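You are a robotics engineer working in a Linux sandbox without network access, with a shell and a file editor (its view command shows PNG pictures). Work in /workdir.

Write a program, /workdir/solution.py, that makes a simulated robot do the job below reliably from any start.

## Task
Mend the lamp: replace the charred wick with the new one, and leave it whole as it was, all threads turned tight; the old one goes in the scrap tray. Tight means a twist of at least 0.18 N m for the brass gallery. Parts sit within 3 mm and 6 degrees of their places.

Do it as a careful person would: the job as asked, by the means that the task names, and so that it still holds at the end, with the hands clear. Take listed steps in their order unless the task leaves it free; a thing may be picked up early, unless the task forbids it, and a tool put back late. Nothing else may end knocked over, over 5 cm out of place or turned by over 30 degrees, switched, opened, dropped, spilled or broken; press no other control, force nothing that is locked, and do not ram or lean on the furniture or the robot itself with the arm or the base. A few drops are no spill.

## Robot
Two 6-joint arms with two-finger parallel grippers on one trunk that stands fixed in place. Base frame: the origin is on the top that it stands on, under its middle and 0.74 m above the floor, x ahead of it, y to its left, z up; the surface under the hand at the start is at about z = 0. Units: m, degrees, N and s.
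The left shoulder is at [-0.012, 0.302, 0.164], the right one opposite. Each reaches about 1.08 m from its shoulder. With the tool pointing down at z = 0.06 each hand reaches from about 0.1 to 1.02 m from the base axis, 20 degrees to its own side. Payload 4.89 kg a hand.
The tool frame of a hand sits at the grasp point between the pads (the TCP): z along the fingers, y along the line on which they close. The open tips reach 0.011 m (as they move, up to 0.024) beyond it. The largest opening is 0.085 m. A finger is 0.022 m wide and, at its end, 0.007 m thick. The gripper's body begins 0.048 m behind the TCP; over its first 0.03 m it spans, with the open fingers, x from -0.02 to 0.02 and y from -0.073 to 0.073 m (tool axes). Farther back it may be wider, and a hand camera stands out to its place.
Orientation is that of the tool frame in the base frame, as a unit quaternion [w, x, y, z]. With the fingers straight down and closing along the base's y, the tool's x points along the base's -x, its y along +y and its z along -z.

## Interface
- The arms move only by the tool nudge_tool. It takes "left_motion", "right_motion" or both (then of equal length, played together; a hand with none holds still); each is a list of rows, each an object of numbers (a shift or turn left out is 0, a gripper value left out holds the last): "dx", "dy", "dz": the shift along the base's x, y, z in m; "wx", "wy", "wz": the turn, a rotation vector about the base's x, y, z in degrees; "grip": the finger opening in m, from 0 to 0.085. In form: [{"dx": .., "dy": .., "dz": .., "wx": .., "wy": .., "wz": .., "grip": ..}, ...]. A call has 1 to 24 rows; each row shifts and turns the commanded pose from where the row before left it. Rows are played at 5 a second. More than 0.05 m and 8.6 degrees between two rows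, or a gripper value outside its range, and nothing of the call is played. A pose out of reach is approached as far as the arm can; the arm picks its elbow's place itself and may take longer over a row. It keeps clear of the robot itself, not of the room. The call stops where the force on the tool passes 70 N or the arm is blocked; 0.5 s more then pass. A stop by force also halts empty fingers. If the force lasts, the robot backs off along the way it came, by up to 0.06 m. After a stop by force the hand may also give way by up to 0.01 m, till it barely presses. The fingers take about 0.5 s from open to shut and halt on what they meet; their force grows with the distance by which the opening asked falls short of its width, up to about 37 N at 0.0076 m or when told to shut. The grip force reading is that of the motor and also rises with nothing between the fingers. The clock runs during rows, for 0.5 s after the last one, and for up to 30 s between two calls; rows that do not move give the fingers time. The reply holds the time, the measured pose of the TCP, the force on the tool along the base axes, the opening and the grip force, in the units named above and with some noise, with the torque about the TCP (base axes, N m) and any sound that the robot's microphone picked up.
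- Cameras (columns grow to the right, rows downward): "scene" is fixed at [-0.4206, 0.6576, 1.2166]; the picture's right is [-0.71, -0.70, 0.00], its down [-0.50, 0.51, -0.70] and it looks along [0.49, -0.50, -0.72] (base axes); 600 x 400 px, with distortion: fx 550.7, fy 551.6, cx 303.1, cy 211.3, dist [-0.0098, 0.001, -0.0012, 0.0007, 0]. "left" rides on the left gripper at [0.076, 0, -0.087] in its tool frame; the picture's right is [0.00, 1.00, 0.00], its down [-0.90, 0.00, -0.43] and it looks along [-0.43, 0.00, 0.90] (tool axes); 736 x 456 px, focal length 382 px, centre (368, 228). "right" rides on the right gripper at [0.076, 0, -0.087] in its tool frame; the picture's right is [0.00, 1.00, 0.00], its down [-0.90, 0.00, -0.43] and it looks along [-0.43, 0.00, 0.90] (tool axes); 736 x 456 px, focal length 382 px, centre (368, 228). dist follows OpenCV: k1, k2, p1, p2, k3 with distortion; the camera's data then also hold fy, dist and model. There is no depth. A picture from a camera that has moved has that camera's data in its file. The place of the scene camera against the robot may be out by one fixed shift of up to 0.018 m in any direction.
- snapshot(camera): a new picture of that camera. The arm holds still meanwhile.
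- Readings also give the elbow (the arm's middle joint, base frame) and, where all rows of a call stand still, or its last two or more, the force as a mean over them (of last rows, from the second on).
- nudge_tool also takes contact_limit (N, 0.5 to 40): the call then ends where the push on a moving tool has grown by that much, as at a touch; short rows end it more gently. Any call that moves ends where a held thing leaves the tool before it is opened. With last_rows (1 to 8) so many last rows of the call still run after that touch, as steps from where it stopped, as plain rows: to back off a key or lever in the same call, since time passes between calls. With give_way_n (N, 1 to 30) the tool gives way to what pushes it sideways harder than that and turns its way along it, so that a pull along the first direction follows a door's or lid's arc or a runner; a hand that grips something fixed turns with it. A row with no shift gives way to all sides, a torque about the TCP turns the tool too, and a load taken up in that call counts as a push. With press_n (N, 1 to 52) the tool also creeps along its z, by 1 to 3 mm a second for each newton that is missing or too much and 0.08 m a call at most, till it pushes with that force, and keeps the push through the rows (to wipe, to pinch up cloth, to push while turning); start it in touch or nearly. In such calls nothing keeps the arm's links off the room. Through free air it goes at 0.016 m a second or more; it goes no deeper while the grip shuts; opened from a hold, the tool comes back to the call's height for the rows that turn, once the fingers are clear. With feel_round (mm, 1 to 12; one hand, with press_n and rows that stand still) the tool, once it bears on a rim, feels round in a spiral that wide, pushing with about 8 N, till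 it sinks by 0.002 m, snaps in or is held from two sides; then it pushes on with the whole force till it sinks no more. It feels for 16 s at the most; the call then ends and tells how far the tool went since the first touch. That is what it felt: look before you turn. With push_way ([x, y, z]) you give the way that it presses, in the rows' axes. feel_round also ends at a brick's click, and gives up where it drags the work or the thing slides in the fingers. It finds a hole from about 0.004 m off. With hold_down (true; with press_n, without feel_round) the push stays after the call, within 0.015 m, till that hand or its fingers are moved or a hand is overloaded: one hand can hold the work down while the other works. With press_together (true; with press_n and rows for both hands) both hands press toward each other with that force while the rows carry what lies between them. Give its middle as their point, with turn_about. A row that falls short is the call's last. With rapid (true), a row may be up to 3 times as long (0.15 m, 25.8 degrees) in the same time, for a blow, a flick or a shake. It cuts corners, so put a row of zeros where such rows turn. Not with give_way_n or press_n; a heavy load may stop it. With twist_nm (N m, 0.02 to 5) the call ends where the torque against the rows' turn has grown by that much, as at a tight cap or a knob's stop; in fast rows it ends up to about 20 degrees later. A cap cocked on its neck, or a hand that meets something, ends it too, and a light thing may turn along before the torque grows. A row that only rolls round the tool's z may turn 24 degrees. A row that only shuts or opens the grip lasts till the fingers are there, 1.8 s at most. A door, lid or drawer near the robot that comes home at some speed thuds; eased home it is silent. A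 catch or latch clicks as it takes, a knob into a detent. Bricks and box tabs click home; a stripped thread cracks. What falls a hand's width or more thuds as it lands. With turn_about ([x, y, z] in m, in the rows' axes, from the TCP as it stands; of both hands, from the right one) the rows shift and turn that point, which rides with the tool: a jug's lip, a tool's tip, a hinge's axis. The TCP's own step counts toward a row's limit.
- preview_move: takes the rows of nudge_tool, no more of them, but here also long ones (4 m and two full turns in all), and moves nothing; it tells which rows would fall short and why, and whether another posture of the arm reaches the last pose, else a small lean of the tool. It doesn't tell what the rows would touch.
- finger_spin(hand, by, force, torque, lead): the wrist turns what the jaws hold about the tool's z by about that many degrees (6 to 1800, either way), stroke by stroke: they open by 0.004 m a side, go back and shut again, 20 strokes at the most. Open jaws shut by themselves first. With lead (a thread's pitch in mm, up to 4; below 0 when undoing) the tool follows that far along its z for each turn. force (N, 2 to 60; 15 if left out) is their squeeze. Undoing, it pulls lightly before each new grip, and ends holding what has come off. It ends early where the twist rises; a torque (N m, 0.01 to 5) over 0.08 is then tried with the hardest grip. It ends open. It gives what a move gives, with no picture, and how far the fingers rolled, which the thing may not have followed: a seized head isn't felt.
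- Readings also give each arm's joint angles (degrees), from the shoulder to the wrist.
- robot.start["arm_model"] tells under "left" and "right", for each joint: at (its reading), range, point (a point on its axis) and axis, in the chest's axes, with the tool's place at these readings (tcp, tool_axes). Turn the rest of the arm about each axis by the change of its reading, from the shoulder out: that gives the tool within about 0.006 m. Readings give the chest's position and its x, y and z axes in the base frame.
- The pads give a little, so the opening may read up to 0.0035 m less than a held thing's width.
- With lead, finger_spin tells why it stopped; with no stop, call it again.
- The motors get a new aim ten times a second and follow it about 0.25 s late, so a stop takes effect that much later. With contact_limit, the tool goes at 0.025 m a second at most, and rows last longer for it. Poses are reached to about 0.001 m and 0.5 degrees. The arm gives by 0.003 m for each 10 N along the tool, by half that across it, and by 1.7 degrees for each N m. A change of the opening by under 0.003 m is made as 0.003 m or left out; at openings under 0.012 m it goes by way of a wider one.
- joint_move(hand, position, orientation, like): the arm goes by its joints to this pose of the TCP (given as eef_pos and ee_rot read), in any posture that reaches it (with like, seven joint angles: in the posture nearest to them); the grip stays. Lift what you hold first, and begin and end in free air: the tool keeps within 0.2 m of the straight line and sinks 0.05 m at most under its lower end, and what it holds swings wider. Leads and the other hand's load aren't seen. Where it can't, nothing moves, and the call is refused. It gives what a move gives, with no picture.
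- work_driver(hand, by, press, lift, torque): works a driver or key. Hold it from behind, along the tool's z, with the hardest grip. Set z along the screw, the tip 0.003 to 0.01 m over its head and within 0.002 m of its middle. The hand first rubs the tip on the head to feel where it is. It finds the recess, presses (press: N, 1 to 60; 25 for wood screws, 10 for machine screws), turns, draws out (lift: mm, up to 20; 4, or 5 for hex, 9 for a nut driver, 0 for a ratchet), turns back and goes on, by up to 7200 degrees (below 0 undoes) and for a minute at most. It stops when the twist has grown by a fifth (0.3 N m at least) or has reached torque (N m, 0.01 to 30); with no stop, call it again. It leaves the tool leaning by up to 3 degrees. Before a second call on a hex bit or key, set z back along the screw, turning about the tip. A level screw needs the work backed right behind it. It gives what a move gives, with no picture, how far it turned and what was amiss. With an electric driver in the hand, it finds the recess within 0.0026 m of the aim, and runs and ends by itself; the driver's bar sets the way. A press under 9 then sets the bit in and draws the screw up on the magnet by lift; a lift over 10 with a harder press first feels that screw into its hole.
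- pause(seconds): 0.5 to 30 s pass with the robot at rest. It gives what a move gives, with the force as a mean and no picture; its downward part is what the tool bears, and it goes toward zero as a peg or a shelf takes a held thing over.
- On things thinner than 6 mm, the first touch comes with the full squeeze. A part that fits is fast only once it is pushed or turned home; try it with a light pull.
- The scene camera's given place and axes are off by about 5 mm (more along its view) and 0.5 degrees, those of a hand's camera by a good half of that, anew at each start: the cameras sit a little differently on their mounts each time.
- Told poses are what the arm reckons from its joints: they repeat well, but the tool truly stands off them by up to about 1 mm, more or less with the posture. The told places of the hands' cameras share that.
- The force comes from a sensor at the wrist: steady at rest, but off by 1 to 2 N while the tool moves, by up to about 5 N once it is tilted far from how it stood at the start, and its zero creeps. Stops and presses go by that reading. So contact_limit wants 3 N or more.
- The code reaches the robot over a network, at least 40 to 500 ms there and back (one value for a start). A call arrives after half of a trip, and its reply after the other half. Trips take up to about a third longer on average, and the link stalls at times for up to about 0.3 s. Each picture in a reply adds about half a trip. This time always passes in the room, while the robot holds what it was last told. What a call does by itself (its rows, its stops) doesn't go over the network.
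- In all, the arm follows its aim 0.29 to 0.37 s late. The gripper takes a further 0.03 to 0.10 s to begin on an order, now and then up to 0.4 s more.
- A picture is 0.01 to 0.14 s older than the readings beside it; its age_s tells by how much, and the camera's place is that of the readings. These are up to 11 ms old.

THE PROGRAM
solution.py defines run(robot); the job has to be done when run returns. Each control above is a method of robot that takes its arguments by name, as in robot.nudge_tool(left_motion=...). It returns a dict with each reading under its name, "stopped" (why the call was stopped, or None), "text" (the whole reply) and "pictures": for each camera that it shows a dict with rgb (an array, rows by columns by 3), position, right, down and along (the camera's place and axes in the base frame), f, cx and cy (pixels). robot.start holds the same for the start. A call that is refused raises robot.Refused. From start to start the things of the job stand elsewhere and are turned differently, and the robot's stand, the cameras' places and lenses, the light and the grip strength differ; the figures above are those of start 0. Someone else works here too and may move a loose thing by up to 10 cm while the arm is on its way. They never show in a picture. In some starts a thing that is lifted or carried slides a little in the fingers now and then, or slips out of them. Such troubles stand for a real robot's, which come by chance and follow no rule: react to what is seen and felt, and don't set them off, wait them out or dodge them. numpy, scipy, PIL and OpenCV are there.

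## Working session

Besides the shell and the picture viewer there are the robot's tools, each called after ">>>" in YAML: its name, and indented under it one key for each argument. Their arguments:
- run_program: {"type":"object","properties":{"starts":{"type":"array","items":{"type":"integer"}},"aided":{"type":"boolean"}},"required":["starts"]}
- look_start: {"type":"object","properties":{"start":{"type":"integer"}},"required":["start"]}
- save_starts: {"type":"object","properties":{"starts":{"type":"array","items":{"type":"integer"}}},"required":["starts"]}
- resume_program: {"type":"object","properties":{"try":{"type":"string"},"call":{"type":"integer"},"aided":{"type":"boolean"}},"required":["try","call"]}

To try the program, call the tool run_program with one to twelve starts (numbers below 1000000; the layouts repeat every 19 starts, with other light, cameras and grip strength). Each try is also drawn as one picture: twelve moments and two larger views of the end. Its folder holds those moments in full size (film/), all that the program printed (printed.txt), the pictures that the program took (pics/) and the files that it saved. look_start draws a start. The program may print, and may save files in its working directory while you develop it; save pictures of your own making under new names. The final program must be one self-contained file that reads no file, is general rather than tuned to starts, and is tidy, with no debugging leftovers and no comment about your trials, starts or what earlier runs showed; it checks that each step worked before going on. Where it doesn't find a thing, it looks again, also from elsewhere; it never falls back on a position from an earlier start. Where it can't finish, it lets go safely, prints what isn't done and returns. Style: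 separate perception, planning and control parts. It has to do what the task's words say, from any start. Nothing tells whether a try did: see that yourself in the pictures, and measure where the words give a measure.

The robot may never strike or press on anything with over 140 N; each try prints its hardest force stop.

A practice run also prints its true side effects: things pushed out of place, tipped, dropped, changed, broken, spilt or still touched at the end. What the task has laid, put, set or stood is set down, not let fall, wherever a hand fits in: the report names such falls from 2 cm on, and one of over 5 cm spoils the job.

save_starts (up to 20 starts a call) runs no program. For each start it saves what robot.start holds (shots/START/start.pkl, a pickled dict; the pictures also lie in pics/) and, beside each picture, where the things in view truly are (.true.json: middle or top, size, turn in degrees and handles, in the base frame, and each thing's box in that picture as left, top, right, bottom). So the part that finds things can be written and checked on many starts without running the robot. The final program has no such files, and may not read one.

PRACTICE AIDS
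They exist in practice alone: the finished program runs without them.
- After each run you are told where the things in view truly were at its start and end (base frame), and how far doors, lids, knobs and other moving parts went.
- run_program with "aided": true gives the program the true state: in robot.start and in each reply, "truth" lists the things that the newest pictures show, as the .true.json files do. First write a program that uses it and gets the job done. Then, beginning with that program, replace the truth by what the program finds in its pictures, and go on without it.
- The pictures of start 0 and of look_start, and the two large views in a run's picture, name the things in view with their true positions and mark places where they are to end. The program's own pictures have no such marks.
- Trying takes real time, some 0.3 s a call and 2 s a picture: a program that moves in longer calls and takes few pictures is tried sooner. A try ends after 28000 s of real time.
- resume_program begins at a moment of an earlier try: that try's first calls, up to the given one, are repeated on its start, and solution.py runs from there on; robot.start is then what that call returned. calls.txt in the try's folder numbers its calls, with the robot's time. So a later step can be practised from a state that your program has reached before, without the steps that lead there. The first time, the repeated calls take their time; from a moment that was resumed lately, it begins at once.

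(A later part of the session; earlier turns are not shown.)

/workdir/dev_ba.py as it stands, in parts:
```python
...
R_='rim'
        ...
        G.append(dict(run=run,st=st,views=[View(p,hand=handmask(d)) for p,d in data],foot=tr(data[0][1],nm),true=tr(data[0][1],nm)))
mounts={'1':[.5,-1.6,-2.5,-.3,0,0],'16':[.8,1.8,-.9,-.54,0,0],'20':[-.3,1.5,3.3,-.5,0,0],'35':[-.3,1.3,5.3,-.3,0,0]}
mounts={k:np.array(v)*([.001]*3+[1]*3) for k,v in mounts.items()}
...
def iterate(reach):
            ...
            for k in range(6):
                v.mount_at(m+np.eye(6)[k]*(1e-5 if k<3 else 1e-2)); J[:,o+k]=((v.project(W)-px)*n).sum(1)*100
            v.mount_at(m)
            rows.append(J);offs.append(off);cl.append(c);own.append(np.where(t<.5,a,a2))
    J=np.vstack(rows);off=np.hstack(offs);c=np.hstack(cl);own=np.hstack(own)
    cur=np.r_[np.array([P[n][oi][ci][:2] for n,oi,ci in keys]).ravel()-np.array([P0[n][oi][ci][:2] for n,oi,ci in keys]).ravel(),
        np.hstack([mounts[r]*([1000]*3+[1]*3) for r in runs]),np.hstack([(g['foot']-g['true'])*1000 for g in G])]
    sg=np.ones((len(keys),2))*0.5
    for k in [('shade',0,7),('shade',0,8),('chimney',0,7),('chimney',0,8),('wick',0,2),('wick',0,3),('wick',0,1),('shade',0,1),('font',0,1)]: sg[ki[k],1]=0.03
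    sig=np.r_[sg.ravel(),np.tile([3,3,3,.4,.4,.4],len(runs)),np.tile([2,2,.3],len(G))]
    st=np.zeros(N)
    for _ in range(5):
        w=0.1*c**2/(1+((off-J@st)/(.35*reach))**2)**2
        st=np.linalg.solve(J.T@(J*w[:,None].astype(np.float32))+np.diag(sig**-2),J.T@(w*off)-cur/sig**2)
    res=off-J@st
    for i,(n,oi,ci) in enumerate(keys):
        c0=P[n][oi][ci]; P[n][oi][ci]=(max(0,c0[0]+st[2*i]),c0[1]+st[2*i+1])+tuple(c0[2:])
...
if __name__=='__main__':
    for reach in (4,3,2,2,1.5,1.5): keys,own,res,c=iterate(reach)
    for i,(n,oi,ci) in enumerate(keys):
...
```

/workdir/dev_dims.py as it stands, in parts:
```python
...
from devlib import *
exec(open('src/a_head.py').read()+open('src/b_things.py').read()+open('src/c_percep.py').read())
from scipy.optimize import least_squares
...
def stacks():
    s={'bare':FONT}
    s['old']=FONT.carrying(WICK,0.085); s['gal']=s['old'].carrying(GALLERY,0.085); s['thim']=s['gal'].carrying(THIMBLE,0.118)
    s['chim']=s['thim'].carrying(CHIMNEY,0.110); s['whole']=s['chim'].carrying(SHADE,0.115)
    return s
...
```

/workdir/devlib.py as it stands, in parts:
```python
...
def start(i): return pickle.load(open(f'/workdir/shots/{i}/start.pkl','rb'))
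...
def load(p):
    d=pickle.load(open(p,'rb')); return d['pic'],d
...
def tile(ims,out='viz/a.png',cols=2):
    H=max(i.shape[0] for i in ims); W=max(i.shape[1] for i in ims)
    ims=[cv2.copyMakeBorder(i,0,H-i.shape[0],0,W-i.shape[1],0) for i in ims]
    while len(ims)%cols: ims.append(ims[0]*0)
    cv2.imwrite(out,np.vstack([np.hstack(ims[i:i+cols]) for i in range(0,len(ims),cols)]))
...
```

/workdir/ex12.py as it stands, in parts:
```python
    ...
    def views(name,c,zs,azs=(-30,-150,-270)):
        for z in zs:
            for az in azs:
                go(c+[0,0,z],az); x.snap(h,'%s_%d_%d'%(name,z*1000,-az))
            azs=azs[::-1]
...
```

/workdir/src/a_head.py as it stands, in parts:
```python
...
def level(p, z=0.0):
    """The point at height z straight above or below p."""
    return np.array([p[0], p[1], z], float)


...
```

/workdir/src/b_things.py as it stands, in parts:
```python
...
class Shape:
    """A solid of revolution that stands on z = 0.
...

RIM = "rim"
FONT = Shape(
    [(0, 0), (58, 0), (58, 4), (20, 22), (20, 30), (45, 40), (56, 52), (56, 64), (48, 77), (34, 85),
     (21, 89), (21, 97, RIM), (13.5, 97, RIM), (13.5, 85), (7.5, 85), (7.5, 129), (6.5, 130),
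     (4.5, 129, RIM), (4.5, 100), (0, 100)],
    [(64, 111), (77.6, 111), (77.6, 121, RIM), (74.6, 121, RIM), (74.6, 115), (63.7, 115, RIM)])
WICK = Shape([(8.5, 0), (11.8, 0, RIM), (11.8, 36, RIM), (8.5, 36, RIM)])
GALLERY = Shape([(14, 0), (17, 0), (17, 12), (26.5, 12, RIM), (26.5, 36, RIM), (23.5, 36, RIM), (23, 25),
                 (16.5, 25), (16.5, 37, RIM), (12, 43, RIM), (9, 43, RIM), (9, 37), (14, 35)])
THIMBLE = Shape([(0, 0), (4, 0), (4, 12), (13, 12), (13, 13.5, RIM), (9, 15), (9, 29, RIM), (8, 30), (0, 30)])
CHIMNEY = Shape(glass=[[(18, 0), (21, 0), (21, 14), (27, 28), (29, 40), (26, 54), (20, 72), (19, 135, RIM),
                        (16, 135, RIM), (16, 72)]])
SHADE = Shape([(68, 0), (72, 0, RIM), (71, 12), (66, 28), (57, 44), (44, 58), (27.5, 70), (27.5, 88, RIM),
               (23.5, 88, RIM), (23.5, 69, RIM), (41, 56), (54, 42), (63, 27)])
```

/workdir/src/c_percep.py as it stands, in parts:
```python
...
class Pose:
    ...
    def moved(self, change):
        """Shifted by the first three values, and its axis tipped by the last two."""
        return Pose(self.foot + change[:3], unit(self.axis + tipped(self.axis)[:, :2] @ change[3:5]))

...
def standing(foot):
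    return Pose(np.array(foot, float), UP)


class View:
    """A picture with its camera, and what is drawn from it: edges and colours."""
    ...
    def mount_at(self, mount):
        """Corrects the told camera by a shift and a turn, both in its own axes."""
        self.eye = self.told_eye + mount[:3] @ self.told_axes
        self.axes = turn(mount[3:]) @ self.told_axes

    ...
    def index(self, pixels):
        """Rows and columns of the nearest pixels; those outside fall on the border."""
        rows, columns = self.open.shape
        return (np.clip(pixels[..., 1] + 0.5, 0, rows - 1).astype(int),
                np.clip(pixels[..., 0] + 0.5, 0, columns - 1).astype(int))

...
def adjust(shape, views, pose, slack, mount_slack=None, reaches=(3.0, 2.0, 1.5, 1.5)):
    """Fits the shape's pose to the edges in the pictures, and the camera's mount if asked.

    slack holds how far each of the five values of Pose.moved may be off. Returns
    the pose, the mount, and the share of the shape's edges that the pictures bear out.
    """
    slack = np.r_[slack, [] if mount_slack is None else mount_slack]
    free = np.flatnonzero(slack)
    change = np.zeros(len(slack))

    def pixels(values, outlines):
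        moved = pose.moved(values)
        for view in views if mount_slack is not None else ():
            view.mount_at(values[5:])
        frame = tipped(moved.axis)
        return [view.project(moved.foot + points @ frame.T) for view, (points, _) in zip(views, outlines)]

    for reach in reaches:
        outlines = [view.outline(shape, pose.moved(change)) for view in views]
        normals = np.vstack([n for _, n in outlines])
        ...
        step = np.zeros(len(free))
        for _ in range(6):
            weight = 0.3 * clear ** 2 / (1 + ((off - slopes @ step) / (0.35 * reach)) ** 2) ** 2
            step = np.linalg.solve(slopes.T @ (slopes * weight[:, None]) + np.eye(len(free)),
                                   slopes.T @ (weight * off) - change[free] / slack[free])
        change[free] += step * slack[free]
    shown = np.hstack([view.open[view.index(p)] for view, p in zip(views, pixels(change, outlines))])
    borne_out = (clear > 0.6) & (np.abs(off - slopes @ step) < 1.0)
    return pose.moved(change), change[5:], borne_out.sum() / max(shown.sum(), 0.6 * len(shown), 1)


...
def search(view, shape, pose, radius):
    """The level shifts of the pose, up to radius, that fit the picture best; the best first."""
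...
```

View /workdir/viz/a.png

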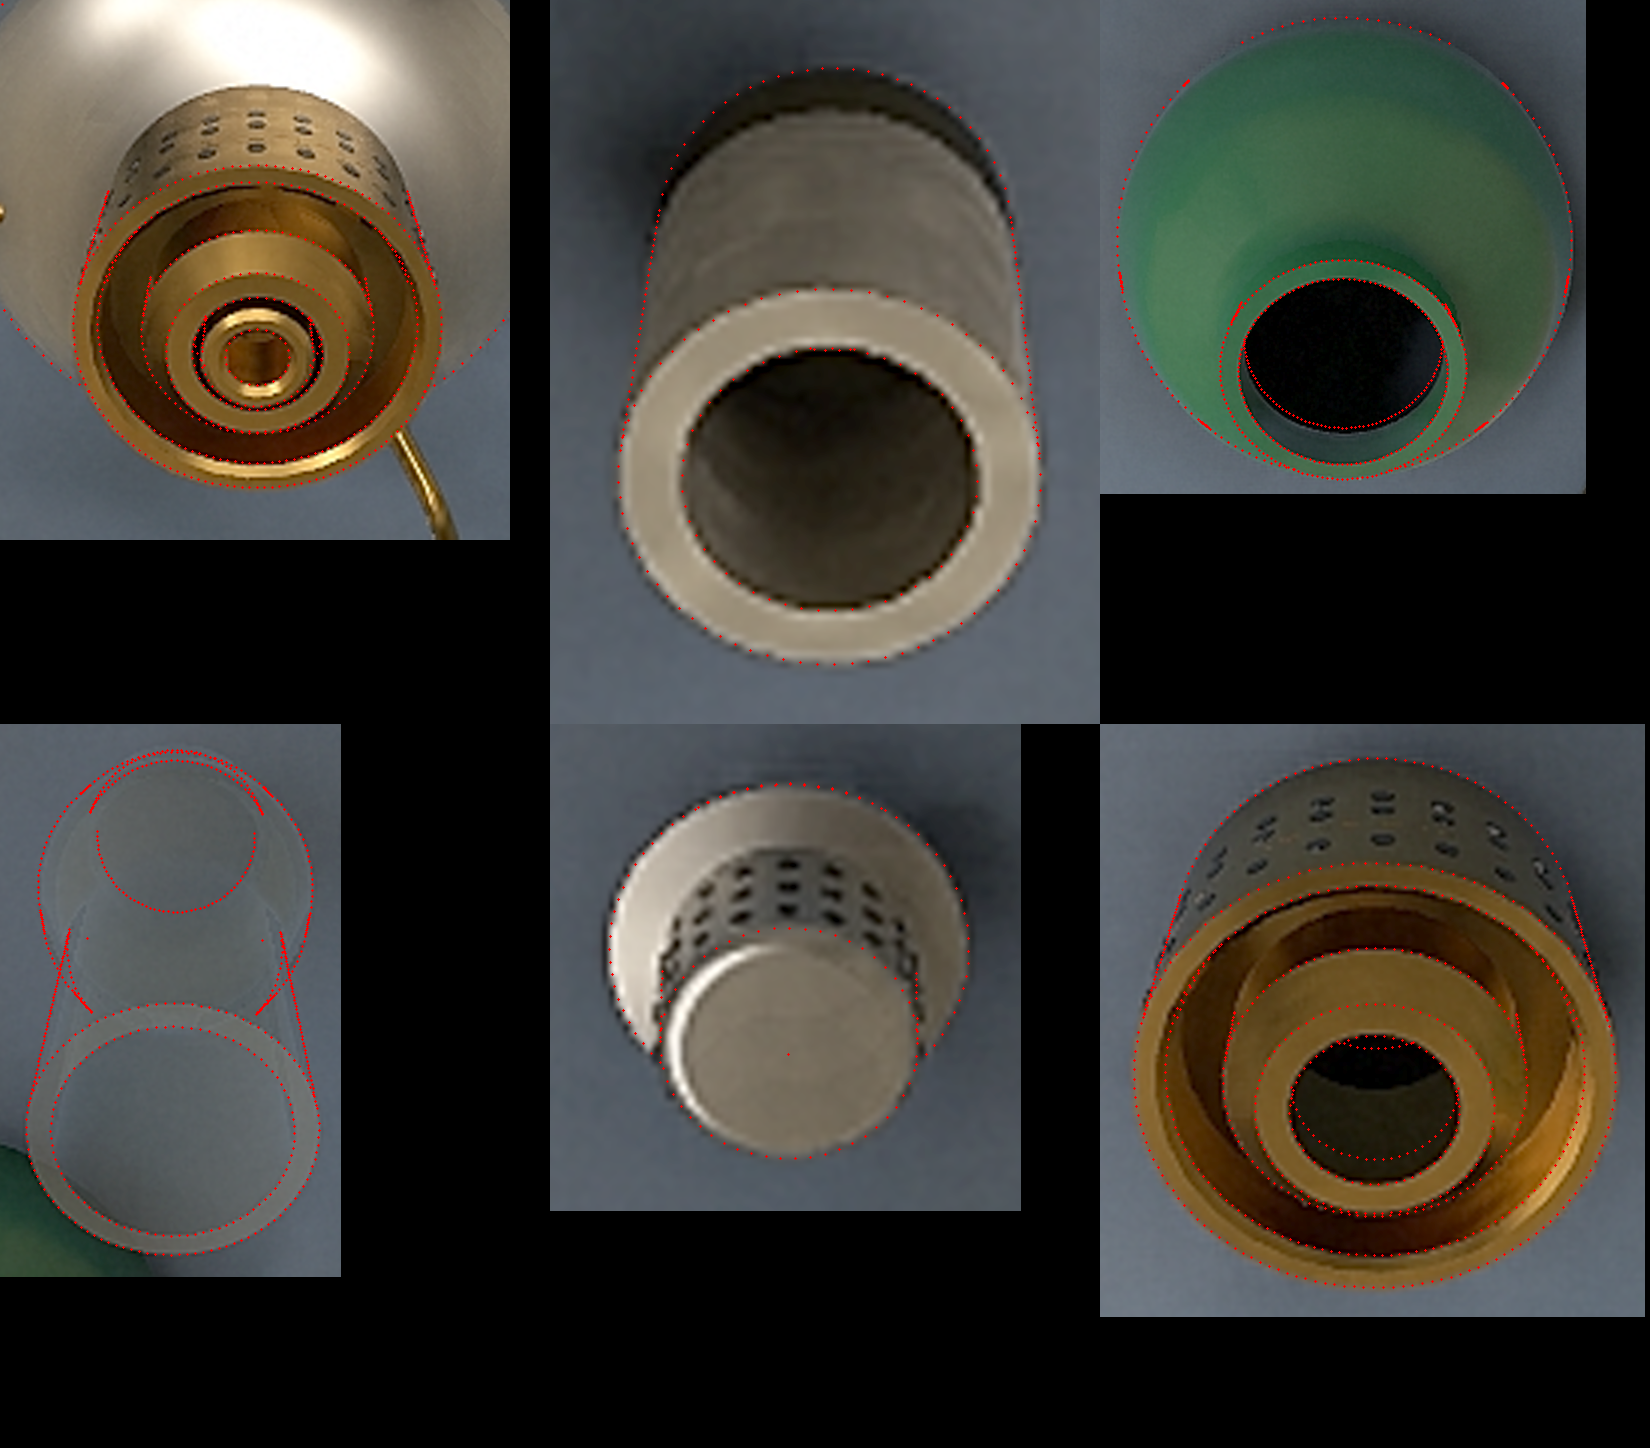

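View /workdir/viz/b.png

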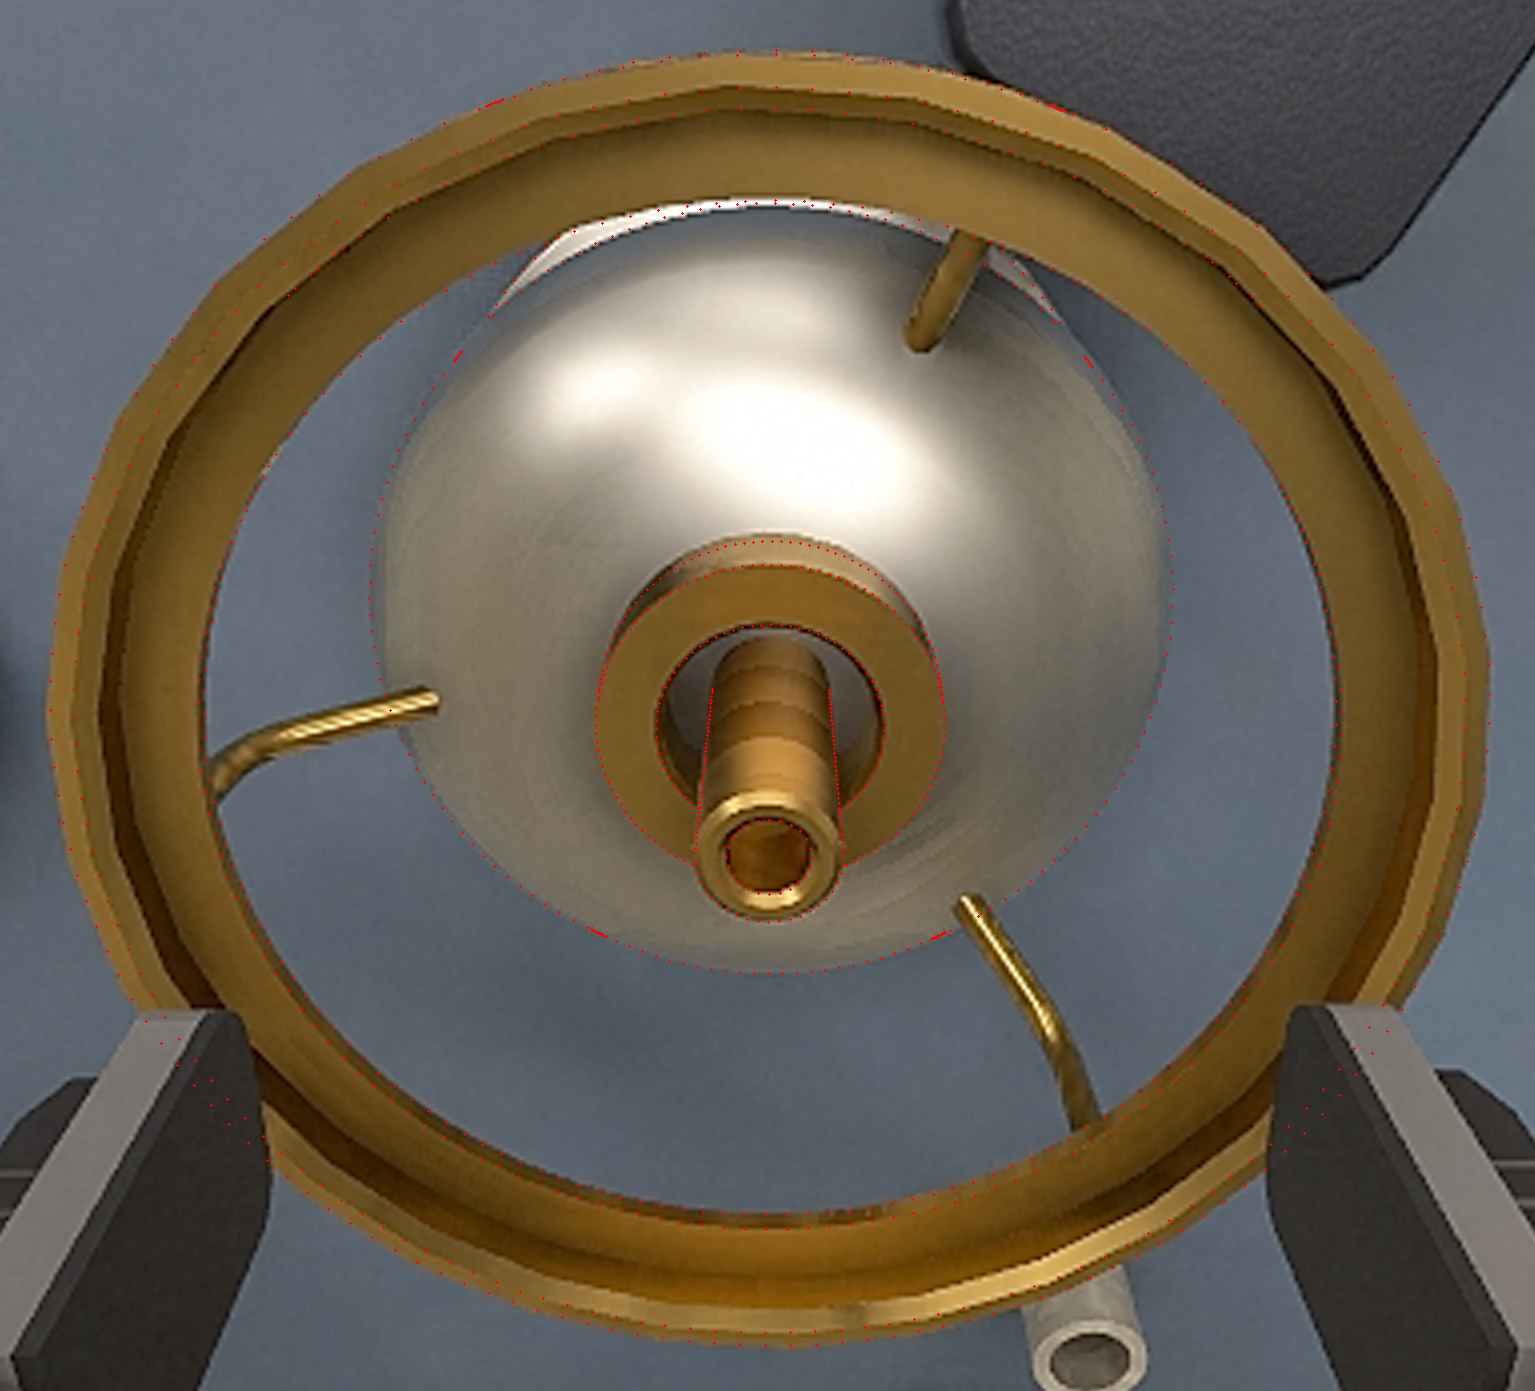

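```bash
cd /workdir; python - <<'EOF'
import re
s=open('dev_ba.py').read()
a=s.index("P={"); b=s.index("SEAT=")
s=s[:a]+'''P={
'font':[[(0,0),(59,0),(59,4),(20,22),(20,30),(46,38),(57.5,52),(57.5,64),(49,77.5),(34,85),(22,88.5,R_),(22,97,R_),(14.2,97,R_),(14.2,85),(8,85),(8,128.5),(6.5,130),(4.5,128.5,R_),(4.5,100),(0,100)],
   [(64.6,111.5,R_),(77.5,111.5),(77.5,122.3,R_),(74.7,122.3,R_),(72.7,119),(72.7,115),(64.6,115,R_)]],
'wick':[[(8.5,0),(12,0,R_),(12,7,R_),(12,36,R_),(8.5,36,R_)]],
'gallery':[[(14,0),(27,0,R_),(26.8,38,R_),(24,38,R_),(22.5,35),(22.5,25),(17,25),(17,37,R_),(13,42.7,R_),(9.2,42.7,R_),(9.2,26),(14,24)]],
'thimble':[[(0,0),(4,0),(4,12),(13,12),(13,13.5,R_),(9,15),(9,28.5),(7.5,30,R_),(0,30)]],
'chimney':[[(18.8,0),(21,0),(21.7,14),(27,28),(28.5,40),(25,54),(19.5,72),(19.3,135,R_),(16.1,135,R_),(16,72),(25,40)]],
'shade':[[(68,0),(72,0,R_),(71.3,12),(66.2,28),(57,44),(44,58),(27.5,70),(28,88,R_),(23.6,88,R_),(23.6,73,R_),(41,56),(54,42),(63,27)]]}
'''+s[b:]
s=s.replace("('wick',0,2),('wick',0,3),","('wick',0,4),('wick',0,3),")
s=s.replace("mounts={'1':[.5,-1.6,-2.5,-.3,0,0],'16':[.8,1.8,-.9,-.54,0,0],'20':[-.3,1.5,3.3,-.5,0,0],'35':[-.3,1.3,5.3,-.3,0,0]}","mounts={'1':[.5,-2.6,-4.2,0,0,0],'16':[1,1.6,-2.5,-.4,0,0],'20':[-.3,.5,2,-.2,0,0],'35':[-.1,.4,4.4,0,0,0]}")
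s=s.replace("(4,3,2,2,1.5,1.5): keys","(3,2,2,1.5,1.5): keys")
open('dev_ba.py','w').write(s)
EOF
python dev_ba.py | head -62
```

```text
font 0 2 (59, 4) [59.5  4.1] n 2209 good 0.76 mad 0.55
font 0 6 (57.5, 52) [57.8 52.2] n 3146 good 0.74 mad 0.37
font 0 7 (57.5, 64) [57.8 63.8] n 8790 good 0.67 mad 0.45
font 0 8 (49, 77.5) [49.3 77.7] n 738 good 0.91 mad 0.26
font 0 10 (22, 88.5, 'rim') [22.2 88. ] n 1538 good 0.81 mad 0.52
font 0 11 (22, 97, 'rim') [21.8 96.7] n 2684 good 0.95 mad 0.27
font 0 12 (14.2, 97, 'rim') [14.3 96.9] n 1394 good 0.87 mad 0.33
font 0 14 (8, 85) [ 7.8 85. ] n 690 good 0.76 mad 0.39
font 0 15 (8, 128.5) [  8.  128.4] n 1775 good 0.74 mad 0.47
font 0 17 (4.5, 128.5, 'rim') [  4.6 128.3] n 1056 good 0.83 mad 0.40
font 1 0 (64.6, 111.5, 'rim') [ 65.  111.8] n 7926 good 0.87 mad 0.30
font 1 1 (77.5, 111.5) [ 77.8 111.5] n 1802 good 0.94 mad 0.34
font 1 2 (77.5, 122.3, 'rim') [ 77.6 122.3] n 14514 good 0.81 mad 0.43
font 1 3 (74.7, 122.3, 'rim') [ 74.9 122.8] n 13384 good 0.81 mad 0.35
font 1 4 (72.7, 119) [ 72.9 119. ] n 312 good 0.82 mad 0.39
font 1 5 (72.7, 115) [ 72.8 115. ] n 312 good 0.83 mad 0.41
font 1 6 (64.6, 115, 'rim') [ 64.7 114.7] n 11068 good 0.76 mad 0.34
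wick 0 0 (8.5, 0) [8.5 0. ] n 102 good 0.53 mad 0.52
wick 0 1 (12, 0, 'rim') [11.9  0. ] n 400 good 0.81 mad 0.30
wick 0 2 (12, 7, 'rim') [11.9  7.2] n 920 good 0.81 mad 0.34
wick 0 3 (12, 36, 'rim') [12. 36.] n 1374 good 0.92 mad 0.25
wick 0 4 (8.5, 36, 'rim') [ 8.4 36. ] n 583 good 0.90 mad 0.29
gallery 0 0 (14, 0) [14.  0.] n 94 good 0.15 mad 0.92
gallery 0 1 (27, 0, 'rim') [27.   0.2] n 1858 good 0.74 mad 0.31
gallery 0 2 (26.8, 38, 'rim') [26.8 37.9] n 8908 good 0.77 mad 0.36
gallery 0 3 (24, 38, 'rim') [24.3 38.1] n 6582 good 0.75 mad 0.27
gallery 0 4 (22.5, 35) [23.6 34.9] n 743 good 0.79 mad 0.36
gallery 0 6 (17, 25) [17.1 25. ] n 632 good 0.64 mad 0.50
gallery 0 7 (17, 37, 'rim') [17.  37.3] n 4809 good 0.68 mad 0.40
gallery 0 8 (13, 42.7, 'rim') [13.  42.8] n 2436 good 0.79 mad 0.29
gallery 0 9 (9.2, 42.7, 'rim') [ 9.2 42.8] n 876 good 1.00 mad 0.20
gallery 0 10 (9.2, 26) [ 9.2 26. ] n 172 good 0.16 mad 0.84
thimble 0 3 (13, 12) [12.6 12.1] n 307 good 0.99 mad 0.25
thimble 0 4 (13, 13.5, 'rim') [13.1 13.7] n 2272 good 0.75 mad 0.32
thimble 0 5 (9, 15) [ 9.2 15. ] n 520 good 0.50 mad 0.65
thimble 0 6 (9, 28.5) [ 8.9 28.4] n 1548 good 0.62 mad 0.62
thimble 0 7 (7.5, 30, 'rim') [ 7.7 30.3] n 1873 good 0.55 mad 0.79
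thimble 0 8 (0, 30) [ 0.1 30. ] n 704 good 0.11 mad 1.00
chimney 0 0 (18.8, 0) [19.1  0.1] n 1280 good 0.41 mad 0.52
chimney 0 1 (21, 0) [21.  0.] n 874 good 0.47 mad 0.76
chimney 0 2 (21.7, 14) [22.2 13.9] n 1023 good 0.49 mad 0.73
chimney 0 3 (27, 28) [26.9 28. ] n 637 good 0.62 mad 0.53
chimney 0 4 (28.5, 40) [28.4 40. ] n 1940 good 0.54 mad 0.55
chimney 0 5 (25, 54) [24.7 53.9] n 851 good 0.28 mad 0.60
chimney 0 6 (19.5, 72) [19.3 72. ] n 2605 good 0.34 mad 0.83
chimney 0 7 (19.3, 135, 'rim') [ 19.4 135. ] n 4247 good 0.78 mad 0.31
chimney 0 8 (16.1, 135, 'rim') [ 16.2 135. ] n 2321 good 0.84 mad 0.28
chimney 0 9 (16, 72) [16.2 72. ] n 580 good 0.34 mad 0.76
chimney 0 10 (25, 40) [25.1 40.1] n 1472 good 0.37 mad 0.69
shade 0 0 (68, 0) [67.9 -0.1] n 69 good 0.74 mad 0.61
shade 0 1 (72, 0, 'rim') [72.1  0. ] n 1088 good 0.74 mad 0.34
shade 0 2 (71.3, 12) [71.6 12.3] n 2124 good 0.80 mad 0.51
shade 0 3 (66.2, 28) [66.8 28. ] n 2008 good 0.77 mad 0.53
shade 0 4 (57, 44) [57.3 44.2] n 799 good 0.74 mad 0.35
shade 0 6 (27.5, 70) [26.9 70. ] n 241 good 0.59 mad 0.76
shade 0 7 (28, 88, 'rim') [28. 88.] n 3537 good 0.83 mad 0.29
shade 0 8 (23.6, 88, 'rim') [23.8 88. ] n 2734 good 0.87 mad 0.29
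shade 0 9 (23.6, 73, 'rim') [24.5 73.1] n 1481 good 0.63 mad 0.57
1 [ 0.49 -2.77 -5.08  0.08 -0.05 -0.04]
16 [ 1.04  1.43 -3.33 -0.34  0.07  0.04]
20 [-0.24  0.43  1.19 -0.16  0.1   0.05]
35 [-0.08  0.26  3.54 -0.01 -0.02 -0.01]
```

```bash
cd /workdir; python - <<'EOF'
s=open('src/b_things.py').read()
a=s.index('RIM = "rim"')
s=s[:a]+'''RIM = "rim"
FONT = Shape(
    [(0, 0), (59.5, 0), (59.5, 4), (20, 22), (20, 30), (46, 38), (58, 52), (58, 64), (49.3, 77.7), (34, 85),
     (22, 88, RIM), (21.9, 96.8, RIM), (14.3, 96.8, RIM), (14.3, 85), (8, 85), (8, 128.5), (6.5, 130),
     (4.6, 128.3, RIM), (4.6, 100), (0, 100)],
    [(65, 111.8, RIM), (77.7, 111.8), (77.7, 122.5, RIM), (74.9, 122.7, RIM), (73, 119), (73, 115),
     (64.8, 114.8, RIM)])
WICK = Shape([(8.4, 0), (12, 0, RIM), (12, 7.2, RIM), (12, 36, RIM), (8.4, 36, RIM)])
GALLERY = Shape([(14, 0), (27, 0, RIM), (26.9, 38, RIM), (24.3, 38, RIM), (23, 35), (23, 25), (17, 25),
                 (17, 37.3, RIM), (13, 42.8, RIM), (9.2, 42.8, RIM), (9.2, 18), (14, 16)])
THIMBLE = Shape([(0, 0), (4, 0), (4, 12), (12.7, 12), (13, 13.6, RIM), (9, 15), (9, 28.5), (7.7, 30.2, RIM),
                 (0, 30.2)])
CHIMNEY = Shape(glass=[[(19, 0), (21, 0), (22, 14), (27, 28), (28.4, 40), (24.7, 54), (19.3, 72),
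                        (19.4, 135, RIM), (16.2, 135, RIM), (16.2, 72), (25, 40)]])
SHADE = Shape([(68, 0), (72, 0, RIM), (71.6, 12.3), (66.8, 28), (57.3, 44.2), (44, 58), (27.5, 70),
               (28, 88, RIM), (23.8, 88, RIM), (24.3, 73, RIM), (41, 56), (54, 42), (63, 27)])
'''
open('src/b_things.py','w').write(s)
s=open('src/c_percep.py').read()
s=s.replace('''        self.eye = self.told_eye + mount[:3] @ self.told_axes
''','''        self.mount = mount
        self.eye = self.told_eye + mount[:3] @ self.told_axes
''')
s=s.replace('''    change = np.zeros(len(slack))

''','''    change = np.zeros(len(slack))
    mount = views[0].mount

''').replace("view.mount_at(values[5:])","view.mount_at(mount + values[5:])").replace("return pose.moved(change), change[5:], borne_out","return pose.moved(change), borne_out")
s=s.replace('''Returns
    the pose, the mount, and the share''','''Returns
    the pose and the share''')
s+='''

def best_fit(view, shape, guess, radius, slack=(0.003, 0.003, 0.0005, 0, 0), tries=2):
    """Searches round the guess and refines; returns the pose and the share of edges borne out."""
    fits = [adjust(shape, [view], pose, slack) for pose in search(view, shape, guess, radius)[:tries]]
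    return max(fits, key=lambda fit: fit[1])


def calibrate(views, shape, guess):
    """The hand camera's true mount, from pictures of one thing taken all round it."""
    seen = [best_fit(view, shape, guess, 0.012, (0.003, 0.003, 0.005, 0, 0))[0].foot for view in views]
    rows = np.vstack([np.c_[np.eye(3)[:, :2], -view.told_axes.T] for view in views])
    solution = np.linalg.lstsq(rows, np.hstack(seen), rcond=None)[0]
    for view in views:
        view.mount_at(view.mount + np.r_[solution[2:], 0, 0, 0])
    pose, share = adjust(shape, views, standing(level(solution)), (0.002, 0.002, 0, 0, 0),
                         (0.003, 0.003, 0.003, 0.4, 0.4, 0.4), (4.0, 3.0, 2.0, 1.5, 1.5))
    return views[0].mount, pose, share
'''
open('src/c_percep.py','w').write(s)
EOF
cat > dev_eval.py <<'EOF'
from dev_dims import *
import time
np.set_printoptions(suppress=True,precision=2,linewidth=200)
def handmask(d):
    r=d['read']; R=Rt(d); w=r['right_opening']/2; out=[]
    for s in (-1,1):
        out.append(np.array(r['right_eef_pos'])+np.array([[x,s*y,z] for x in(-.014,.014) for y,z in((w-.003,.016 if w>.035 else .026),(w+.012,.016 if w>.035 else .026),(w-.003,-.04),(w+.04,-.02),(w+.04,-.04))])@R.T)
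    return out
def Rt(d):
    q=d['read']['right_ee_rot']; return Rotation.from_quat([q[1],q[2],q[3],q[0]]).as_matrix()
S=stacks(); S.update(new=WICK,parkshade=SHADE,parkchimney=CHIMNEY,parkthimble=THIMBLE,parkgallery=GALLERY)
P,mounts,feet=pickle.load(open('viz/ba.pkl','rb'))
ST=['bare','old','gal','thim','chim','whole','new','parkshade','parkchimney','parkthimble','parkgallery']
MOUNT={}
if __name__=='__main__':
  for ri,run in enumerate(['1','16','20','35']):
    F=dict(zip(ST,feet[ri*11:ri*11+11]))
    for cs in ('bare','thim','whole'):
        data=[load(n) for n in sorted(glob.glob(f'runs/014_start{run}/{cs}_*.pkl'))]; t=time.time()
        m,pose,q=calibrate([View(p,hand=handmask(d)) for p,d in data],S[cs],standing(F[cs]+[.003,-.002,0]))
        print(run,cs,m*([1000]*3+[1]*3),(pose.foot-F[cs])*1000,'q %.2f t %.1f'%(q,time.time()-t))
    MOUNT[run]=m
    for st in ST:
        out=[]
        for n in sorted(glob.glob(f'runs/014_start{run}/{st}_*.pkl'))[:3]:
            p,d=load(n); t=time.time(); pose,q=best_fit(View(p,m,handmask(d)),S[st],standing(F[st]+[.013,-.02,0]),0.04)
            out.append('%s q%.2f %.1fs'%((pose.foot-F[st])*1000,q,time.time()-t))
        print('  ',st,*out)
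    for n,sh,g in (('shade',SHADE,.093),('chimney',CHIMNEY,.115),('thimble',THIMBLE,.0415),('gallery',GALLERY,.037),('old',WICK,.045),('new',WICK,.045)):
        p,d=load(f'runs/014_start{run}/held_{n}.pkl'); tcp=np.array(d['read']['right_eef_pos']); R=Rt(d)
        v=View(p,m,handmask(d)); pose,q=adjust(sh,[v],standing(tcp+R[:,2]*g),(.002,.002,.002,.03,.03),reaches=(6,4,3,2,1.5,1.5))
        print('   held',n,(pose.foot-tcp-R[:,2]*g)@R*1000,np.degrees(pose.axis@R)[:2],'q %.2f'%q)
  pickle.dump(MOUNT,open('viz/mounts.pkl','wb'))
EOF
time python dev_eval.py
```

```text
1 bare [ 0.87 -2.69 -5.31  0.09  0.04  0.02] [0.01 0.01 0.09] q 0.87 t 1.2
1 thim [ 0.39 -2.7  -5.33  0.06 -0.09 -0.04] [-0.01  0.01 -0.03] q 0.87 t 2.0
1 whole [ 0.39 -2.82 -4.95  0.1  -0.06 -0.08] [-0.    0.03 -0.05] q 0.67 t 2.6
   bare [ 0.08 -0.15 -0.3 ] q0.88 0.3s [-0.2  -0.32 -0.5 ] q0.87 0.3s [ 0.03  0.14 -0.23] q0.91 0.3s
   old [ 0.03 -0.35 -0.49] q0.87 0.3s [ 0.09  0.16 -0.24] q0.87 0.3s
   gal [ 0.27  0.09 -0.3 ] q0.87 0.5s [-0.2  -0.07 -0.27] q0.88 0.7s [-0.05 -0.03 -0.31] q0.91 0.4s
   thim [ 0.18 -0.13 -0.44] q0.85 0.5s [-0.06 -0.09 -0.43] q0.86 0.4s [-0.13  0.09 -0.21] q0.90 0.5s
   chim [-0.01 -0.2  -0.08] q0.76 0.5s [ 0.14  0.15 -0.2 ] q0.76 0.6s
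   whole [ 0.11 -0.3  -0.09] q0.68 0.6s [0.1  0.08 0.02] q0.70 0.6s [-0.01  0.02 -0.11] q0.70 0.7s
   new [-0.04  0.12 -0.11] q0.97 0.1s [-0.12 -0.1  -0.01] q0.94 0.1s [ 0.25  0.1  -0.03] q0.96 0.1s
   parkshade [ 0.07 -0.11 -0.22] q0.89 0.2s [-0.05  0.05 -0.17] q0.86 0.2s
   parkchimney [-0.02 -0.09 -0.16] q0.66 0.2s [ 0.04  0.06 -0.18] q0.71 0.2s
   parkthimble [-0.08 -0.13 -0.  ] q0.79 0.1s [ 0.13  0.09 -0.04] q0.80 0.1s
   parkgallery [-0.03 -0.22 -0.34] q0.86 0.2s [ 0.11  0.28 -0.5 ] q0.84 0.2s
   held shade [-1.31  0.09  2.37] [ 0.1  -0.31] q 0.87
   held chimney [-1.64  0.45  0.24] [ 0.4  -0.16] q 0.59
   held thimble [-0.04 -0.24 -0.48] [-0.48 -0.38] q 0.29
   held gallery [-0.6  -0.18 -0.3 ] [-0.07 -0.12] q 0.86
   held old [ 0.27 -0.68  0.66] [0.19 0.34] q 0.70
   held new [-0.48 -0.15  1.14] [ 0.67 -0.51] q 0.61
16 bare [ 0.81  1.62 -3.59 -0.37  0.    0.02] [0.01 0.   0.05] q 0.81 t 1.3
16 thim [ 0.74  1.73 -3.63 -0.42 -0.01 -0.02] [0.01 0.   0.  ] q 0.80 t 1.9
16 whole [ 0.87  1.04 -3.28 -0.23  0.03  0.03] [ 0.01  0.01 -0.06] q 0.62 t 2.7
   bare [-0.02 -0.18 -0.07] q0.79 0.3s [ 0.23 -0.06 -0.32] q0.78 0.3s [-0.02  0.06 -0.03] q0.85 0.3s
   old [-0.11 -0.27 -0.35] q0.75 0.3s [ 0.15  0.09 -0.03] q0.80 0.3s
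   gal [ 0.11 -0.   -0.23] q0.80 0.4s [ 0.02 -0.34 -0.57] q0.82 0.4s [-0.03  0.09  0.01] q0.86 0.4s
   thim [-0.05 -0.11 -0.15] q0.82 0.5s [ 0.25 -0.04 -0.42] q0.79 0.4s [-0.03  0.03 -0.04] q0.88 0.5s
   chim [ 0.27 -0.19 -0.06] q0.71 0.5s [-0.15  0.13 -0.1 ] q0.74 0.6s
   whole [-0.07 -0.11  0.02] q0.60 0.6s [ 0.01 -0.09 -0.11] q0.65 0.6s [-0.12 -0.01 -0.13] q0.64 0.6s
   new [ 0.01  0.05 -0.06] q0.93 0.1s [-0.1  -0.11 -0.  ] q0.93 0.1s [ 0.04  0.1  -0.  ] q0.95 0.1s
   parkshade [-0.04 -0.1  -0.21] q0.82 0.2s [ 0.06  0.07 -0.15] q0.84 0.2s
   parkchimney [-0.07  0.1  -0.04] q0.59 0.2s [ 0.05 -0.08 -0.04] q0.63 0.2s
   parkthimble [-0.1  -0.03  0.03] q0.81 0.1s [-0.02  0.    0.02] q0.83 0.1s
   parkgallery [-0.08 -0.07 -0.28] q0.83 0.1s [ 0.1   0.06 -0.32] q0.82 0.2s
   held shade [-1.26  0.22  0.13] [ 0.4  -0.08] q 0.80
   held chimney [-0.14  0.21  0.66] [-0.23 -0.14] q 0.42
   held thimble [-0.04 -0.01 -0.97] [-0.65 -0.04] q 0.34
   held gallery [-0.1  -0.46 -0.27] [0.32 0.15] q 0.88
   held old [-0.75  0.21  1.53] [0.14 0.32] q 0.71
   held new [-0.68 -0.01  0.67] [ 0.48 -0.26] q 0.64
20 bare [-0.43  0.49  1.03 -0.19  0.06  0.04] [ 0.01  0.01 -0.07] q 0.85 t 1.1
20 thim [-0.08  0.58  0.87 -0.21  0.14  0.07] [-0.   -0.    0.03] q 0.84 t 1.6
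20 whole [-0.21  0.5   1.35 -0.17  0.1   0.05] [-0.01 -0.   -0.  ] q 0.66 t 2.5
   bare [ 0.28  0.19 -0.33] q0.85 0.3s [ 0.19 -0.12 -0.24] q0.86 0.3s [-0.2  -0.02 -0.28] q0.88 0.3s
   old [ 0.25 -0.17 -0.21] q0.85 0.3s [-0.14  0.28 -0.46] q0.85 0.3s
   gal [ 0.25  0.1  -0.59] q0.85 0.4s [ 0.09 -0.09 -0.02] q0.88 0.4s [-0.23  0.14 -0.28] q0.90 0.4s
   thim [ 0.17  0.17 -0.52] q0.83 0.4s [-0.03 -0.24 -0.21] q0.84 0.4s [-0.1   0.14 -0.45] q0.90 0.4s
   chim [ 0.11 -0.15 -0.17] q0.74 0.5s [0.01 0.12 0.04] q0.75 0.5s
   whole [-0.24  0.2   0.2 ] q0.65 0.6s [-0.09 -0.03  0.03] q0.67 0.6s [ 0.02  0.04 -0.14] q0.69 0.6s
   new [-0.09  0.1  -0.12] q0.94 0.1s [-0.1  -0.32 -0.02] q0.96 0.1s [-0.02  0.09 -0.01] q0.95 0.1s
   parkshade [ 0.03 -0.18 -0.18] q0.89 0.2s [ 0.04  0.24 -0.19] q0.89 0.2s
   parkchimney [ 0.01 -0.05 -0.07] q0.65 0.2s [ 0.01  0.08 -0.1 ] q0.67 0.2s
   parkthimble [-0.17 -0.16  0.03] q0.78 0.1s [ 0.01  0.04 -0.01] q0.83 0.1s
   parkgallery [ 0.11 -0.2  -0.29] q0.84 0.2s [-0.03  0.31 -0.47] q0.84 0.2s
   held shade [0.3  0.2  0.49] [ 0.19 -0.05] q 0.82
   held chimney [ 0.61 -0.7   0.24] [-0.11  0.36] q 0.56
   held thimble [ 0.69  0.2  -0.72] [-0.44 -0.13] q 0.27
   held gallery [-1.17  0.39 -0.02] [ 0.33 -0.09] q 0.89
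   held old [0.46 0.21 0.58] [-0.14  0.02] q 0.71
   held new [-0.09  0.1   0.33] [-0.04 -0.35] q 0.71
35 bare [-0.57  0.64  3.38 -0.09 -0.14 -0.11] [-0.02 -0.04  0.01] q 0.76 t 1.1
35 thim [-0.02  0.23  3.32  0.02  0.01 -0.01] [0.01 0.02 0.05] q 0.75 t 1.7
35 whole [-0.29  0.43  3.91 -0.05 -0.05 -0.04] [-0.04  0.02 -0.03] q 0.58 t 2.5
   bare [-0.09  0.07 -0.28] q0.77 0.3s [ 0.04 -0.17 -0.3 ] q0.75 0.3s [-0.08  0.18 -0.42] q0.78 0.3s
   old [ 0.03 -0.28 -0.24] q0.73 0.3s [ 0.12  0.31 -0.4 ] q0.77 0.3s
   gal [ 0.27  0.03 -0.24] q0.75 0.4s [-0.14 -0.34 -0.42] q0.80 0.4s [-0.15  0.47 -0.55] q0.78 0.4s
   thim [ 0.11  0.   -0.18] q0.78 0.4s [-0.09 -0.2  -0.45] q0.74 0.4s [-0.2   0.25 -0.35] q0.78 0.6s
   chim [ 0.02 -0.06 -0.17] q0.68 0.5s [-0.01  0.    0.04] q0.67 0.5s
   whole [0.03 0.35 0.  ] q0.56 0.6s [-0.16 -0.03 -0.13] q0.60 0.6s [-0.04 -0.04 -0.1 ] q0.61 0.6s
   new [-0.06  0.13 -0.03] q0.91 0.1s [ 0.04 -0.19  0.02] q0.92 0.1s [0.09 0.07 0.03] q0.84 0.1s
   parkshade [-0.07 -0.12 -0.23] q0.83 0.2s [ 0.06  0.14 -0.31] q0.83 0.2s
   parkchimney [-0.17 -0.09  0.  ] q0.58 0.2s [ 0.17  0.17 -0.17] q0.62 0.2s
   parkthimble [-0.1   0.01  0.02] q0.77 0.1s [ 0.06 -0.    0.03] q0.77 0.1s
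   parkgallery [-0.05 -0.3  -0.28] q0.77 0.2s [ 0.12  0.28 -0.39] q0.72 0.2s
   held shade [ 0.89 -0.18  0.06] [-1.17  1.66] q 0.38
   held chimney [-0.49 -0.11  0.05] [ 0.26 -0.05] q 0.44
   held thimble [ 0.49 -0.08  0.27] [-0.16 -0.11] q 0.31
   held gallery [-0.64 -0.13  0.61] [0.21 0.04] q 0.85
   held old [-0.39 -0.27  1.68] [ 0.01 -0.3 ] q 0.68
   held new [ 0.84 -0.16  1.08] [-0.04 -0.4 ] q 0.65
real	0m58.133s
user	0m55.694s
sys	0m1.354s
```

```bash
cd /workdir; python - <<'EOF'
from devlib import *
s=start(3)
print(s['arm_model']['right'])
ims=[]
import glob
def chroma(rgb):
    l=np.log(cv2.GaussianBlur(rgb.astype(np.float32),(0,0),1.0)+4)
    return l[...,0]-l[...,2], l[...,1]-(l[...,0]+l[...,2])/2, l.mean(2)
pics=[load(f'runs/014_start{r}/{n}.pkl')[0] for r,n in((1,'parked_all'),(35,'parked_all'),(16,'parked_scene'),(20,'survey2'))]+[start(8)['pictures']['scene']]
for p in pics:
    u,v,l=chroma(p['rgb'])
    row=[p['rgb'][:,:,::-1],cv2.applyColorMap(np.clip((u+0.8)/1.6*255,0,255).astype(np.uint8),cv2.COLORMAP_JET),cv2.applyColorMap(np.clip((v+0.2)/0.6*255,0,255).astype(np.uint8),cv2.COLORMAP_JET)]
    ims+=[cv2.resize(np.ascontiguousarray(i),(515,319),interpolation=cv2.INTER_AREA) for i in row]
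tile(ims,'viz/a.png',3)
EOF
```

```text
{'at': [39.11, 6.88, 0.0, 69.49, 76.38, 90.05, 39.15], 'range': [[-170.0, 170.0], [-95.0, 112.0], [0.0, 0.0], [2.0, 164.0], [-66.0, 273.0], [-170.0, 170.0], [-175.0, 175.0]], 'point': [[0.06, -0.42, 0.0], [-0.0271, -0.3129, 0.0], [-0.0271, -0.3129, 0.0], [0.0951, -0.3824, 0.422], [0.3907, -0.1421, 0.5144], [0.3106, -0.0436, 0.5144], [0.3882, 0.0195, 0.4144]], 'axis': [[0.0, 0.0, 1.0], [-0.6308, 0.7759, 0.0], [0.0, 0.0, 0.0], [-0.6308, 0.7759, 0.0], [0.6308, -0.7759, 0.0], [-0.7759, -0.6308, -0.0002], [0.0008, -0.0006, -1.0]], 'slides': [False, False, False, False, False, False, False], 'tcp': [0.3884, 0.0194, 0.2723], 'tool_axes': [[-1.0, 0.0006, -0.0008], [0.0006, 1.0, -0.0006], [0.0008, -0.0006, -1.0]]}
```

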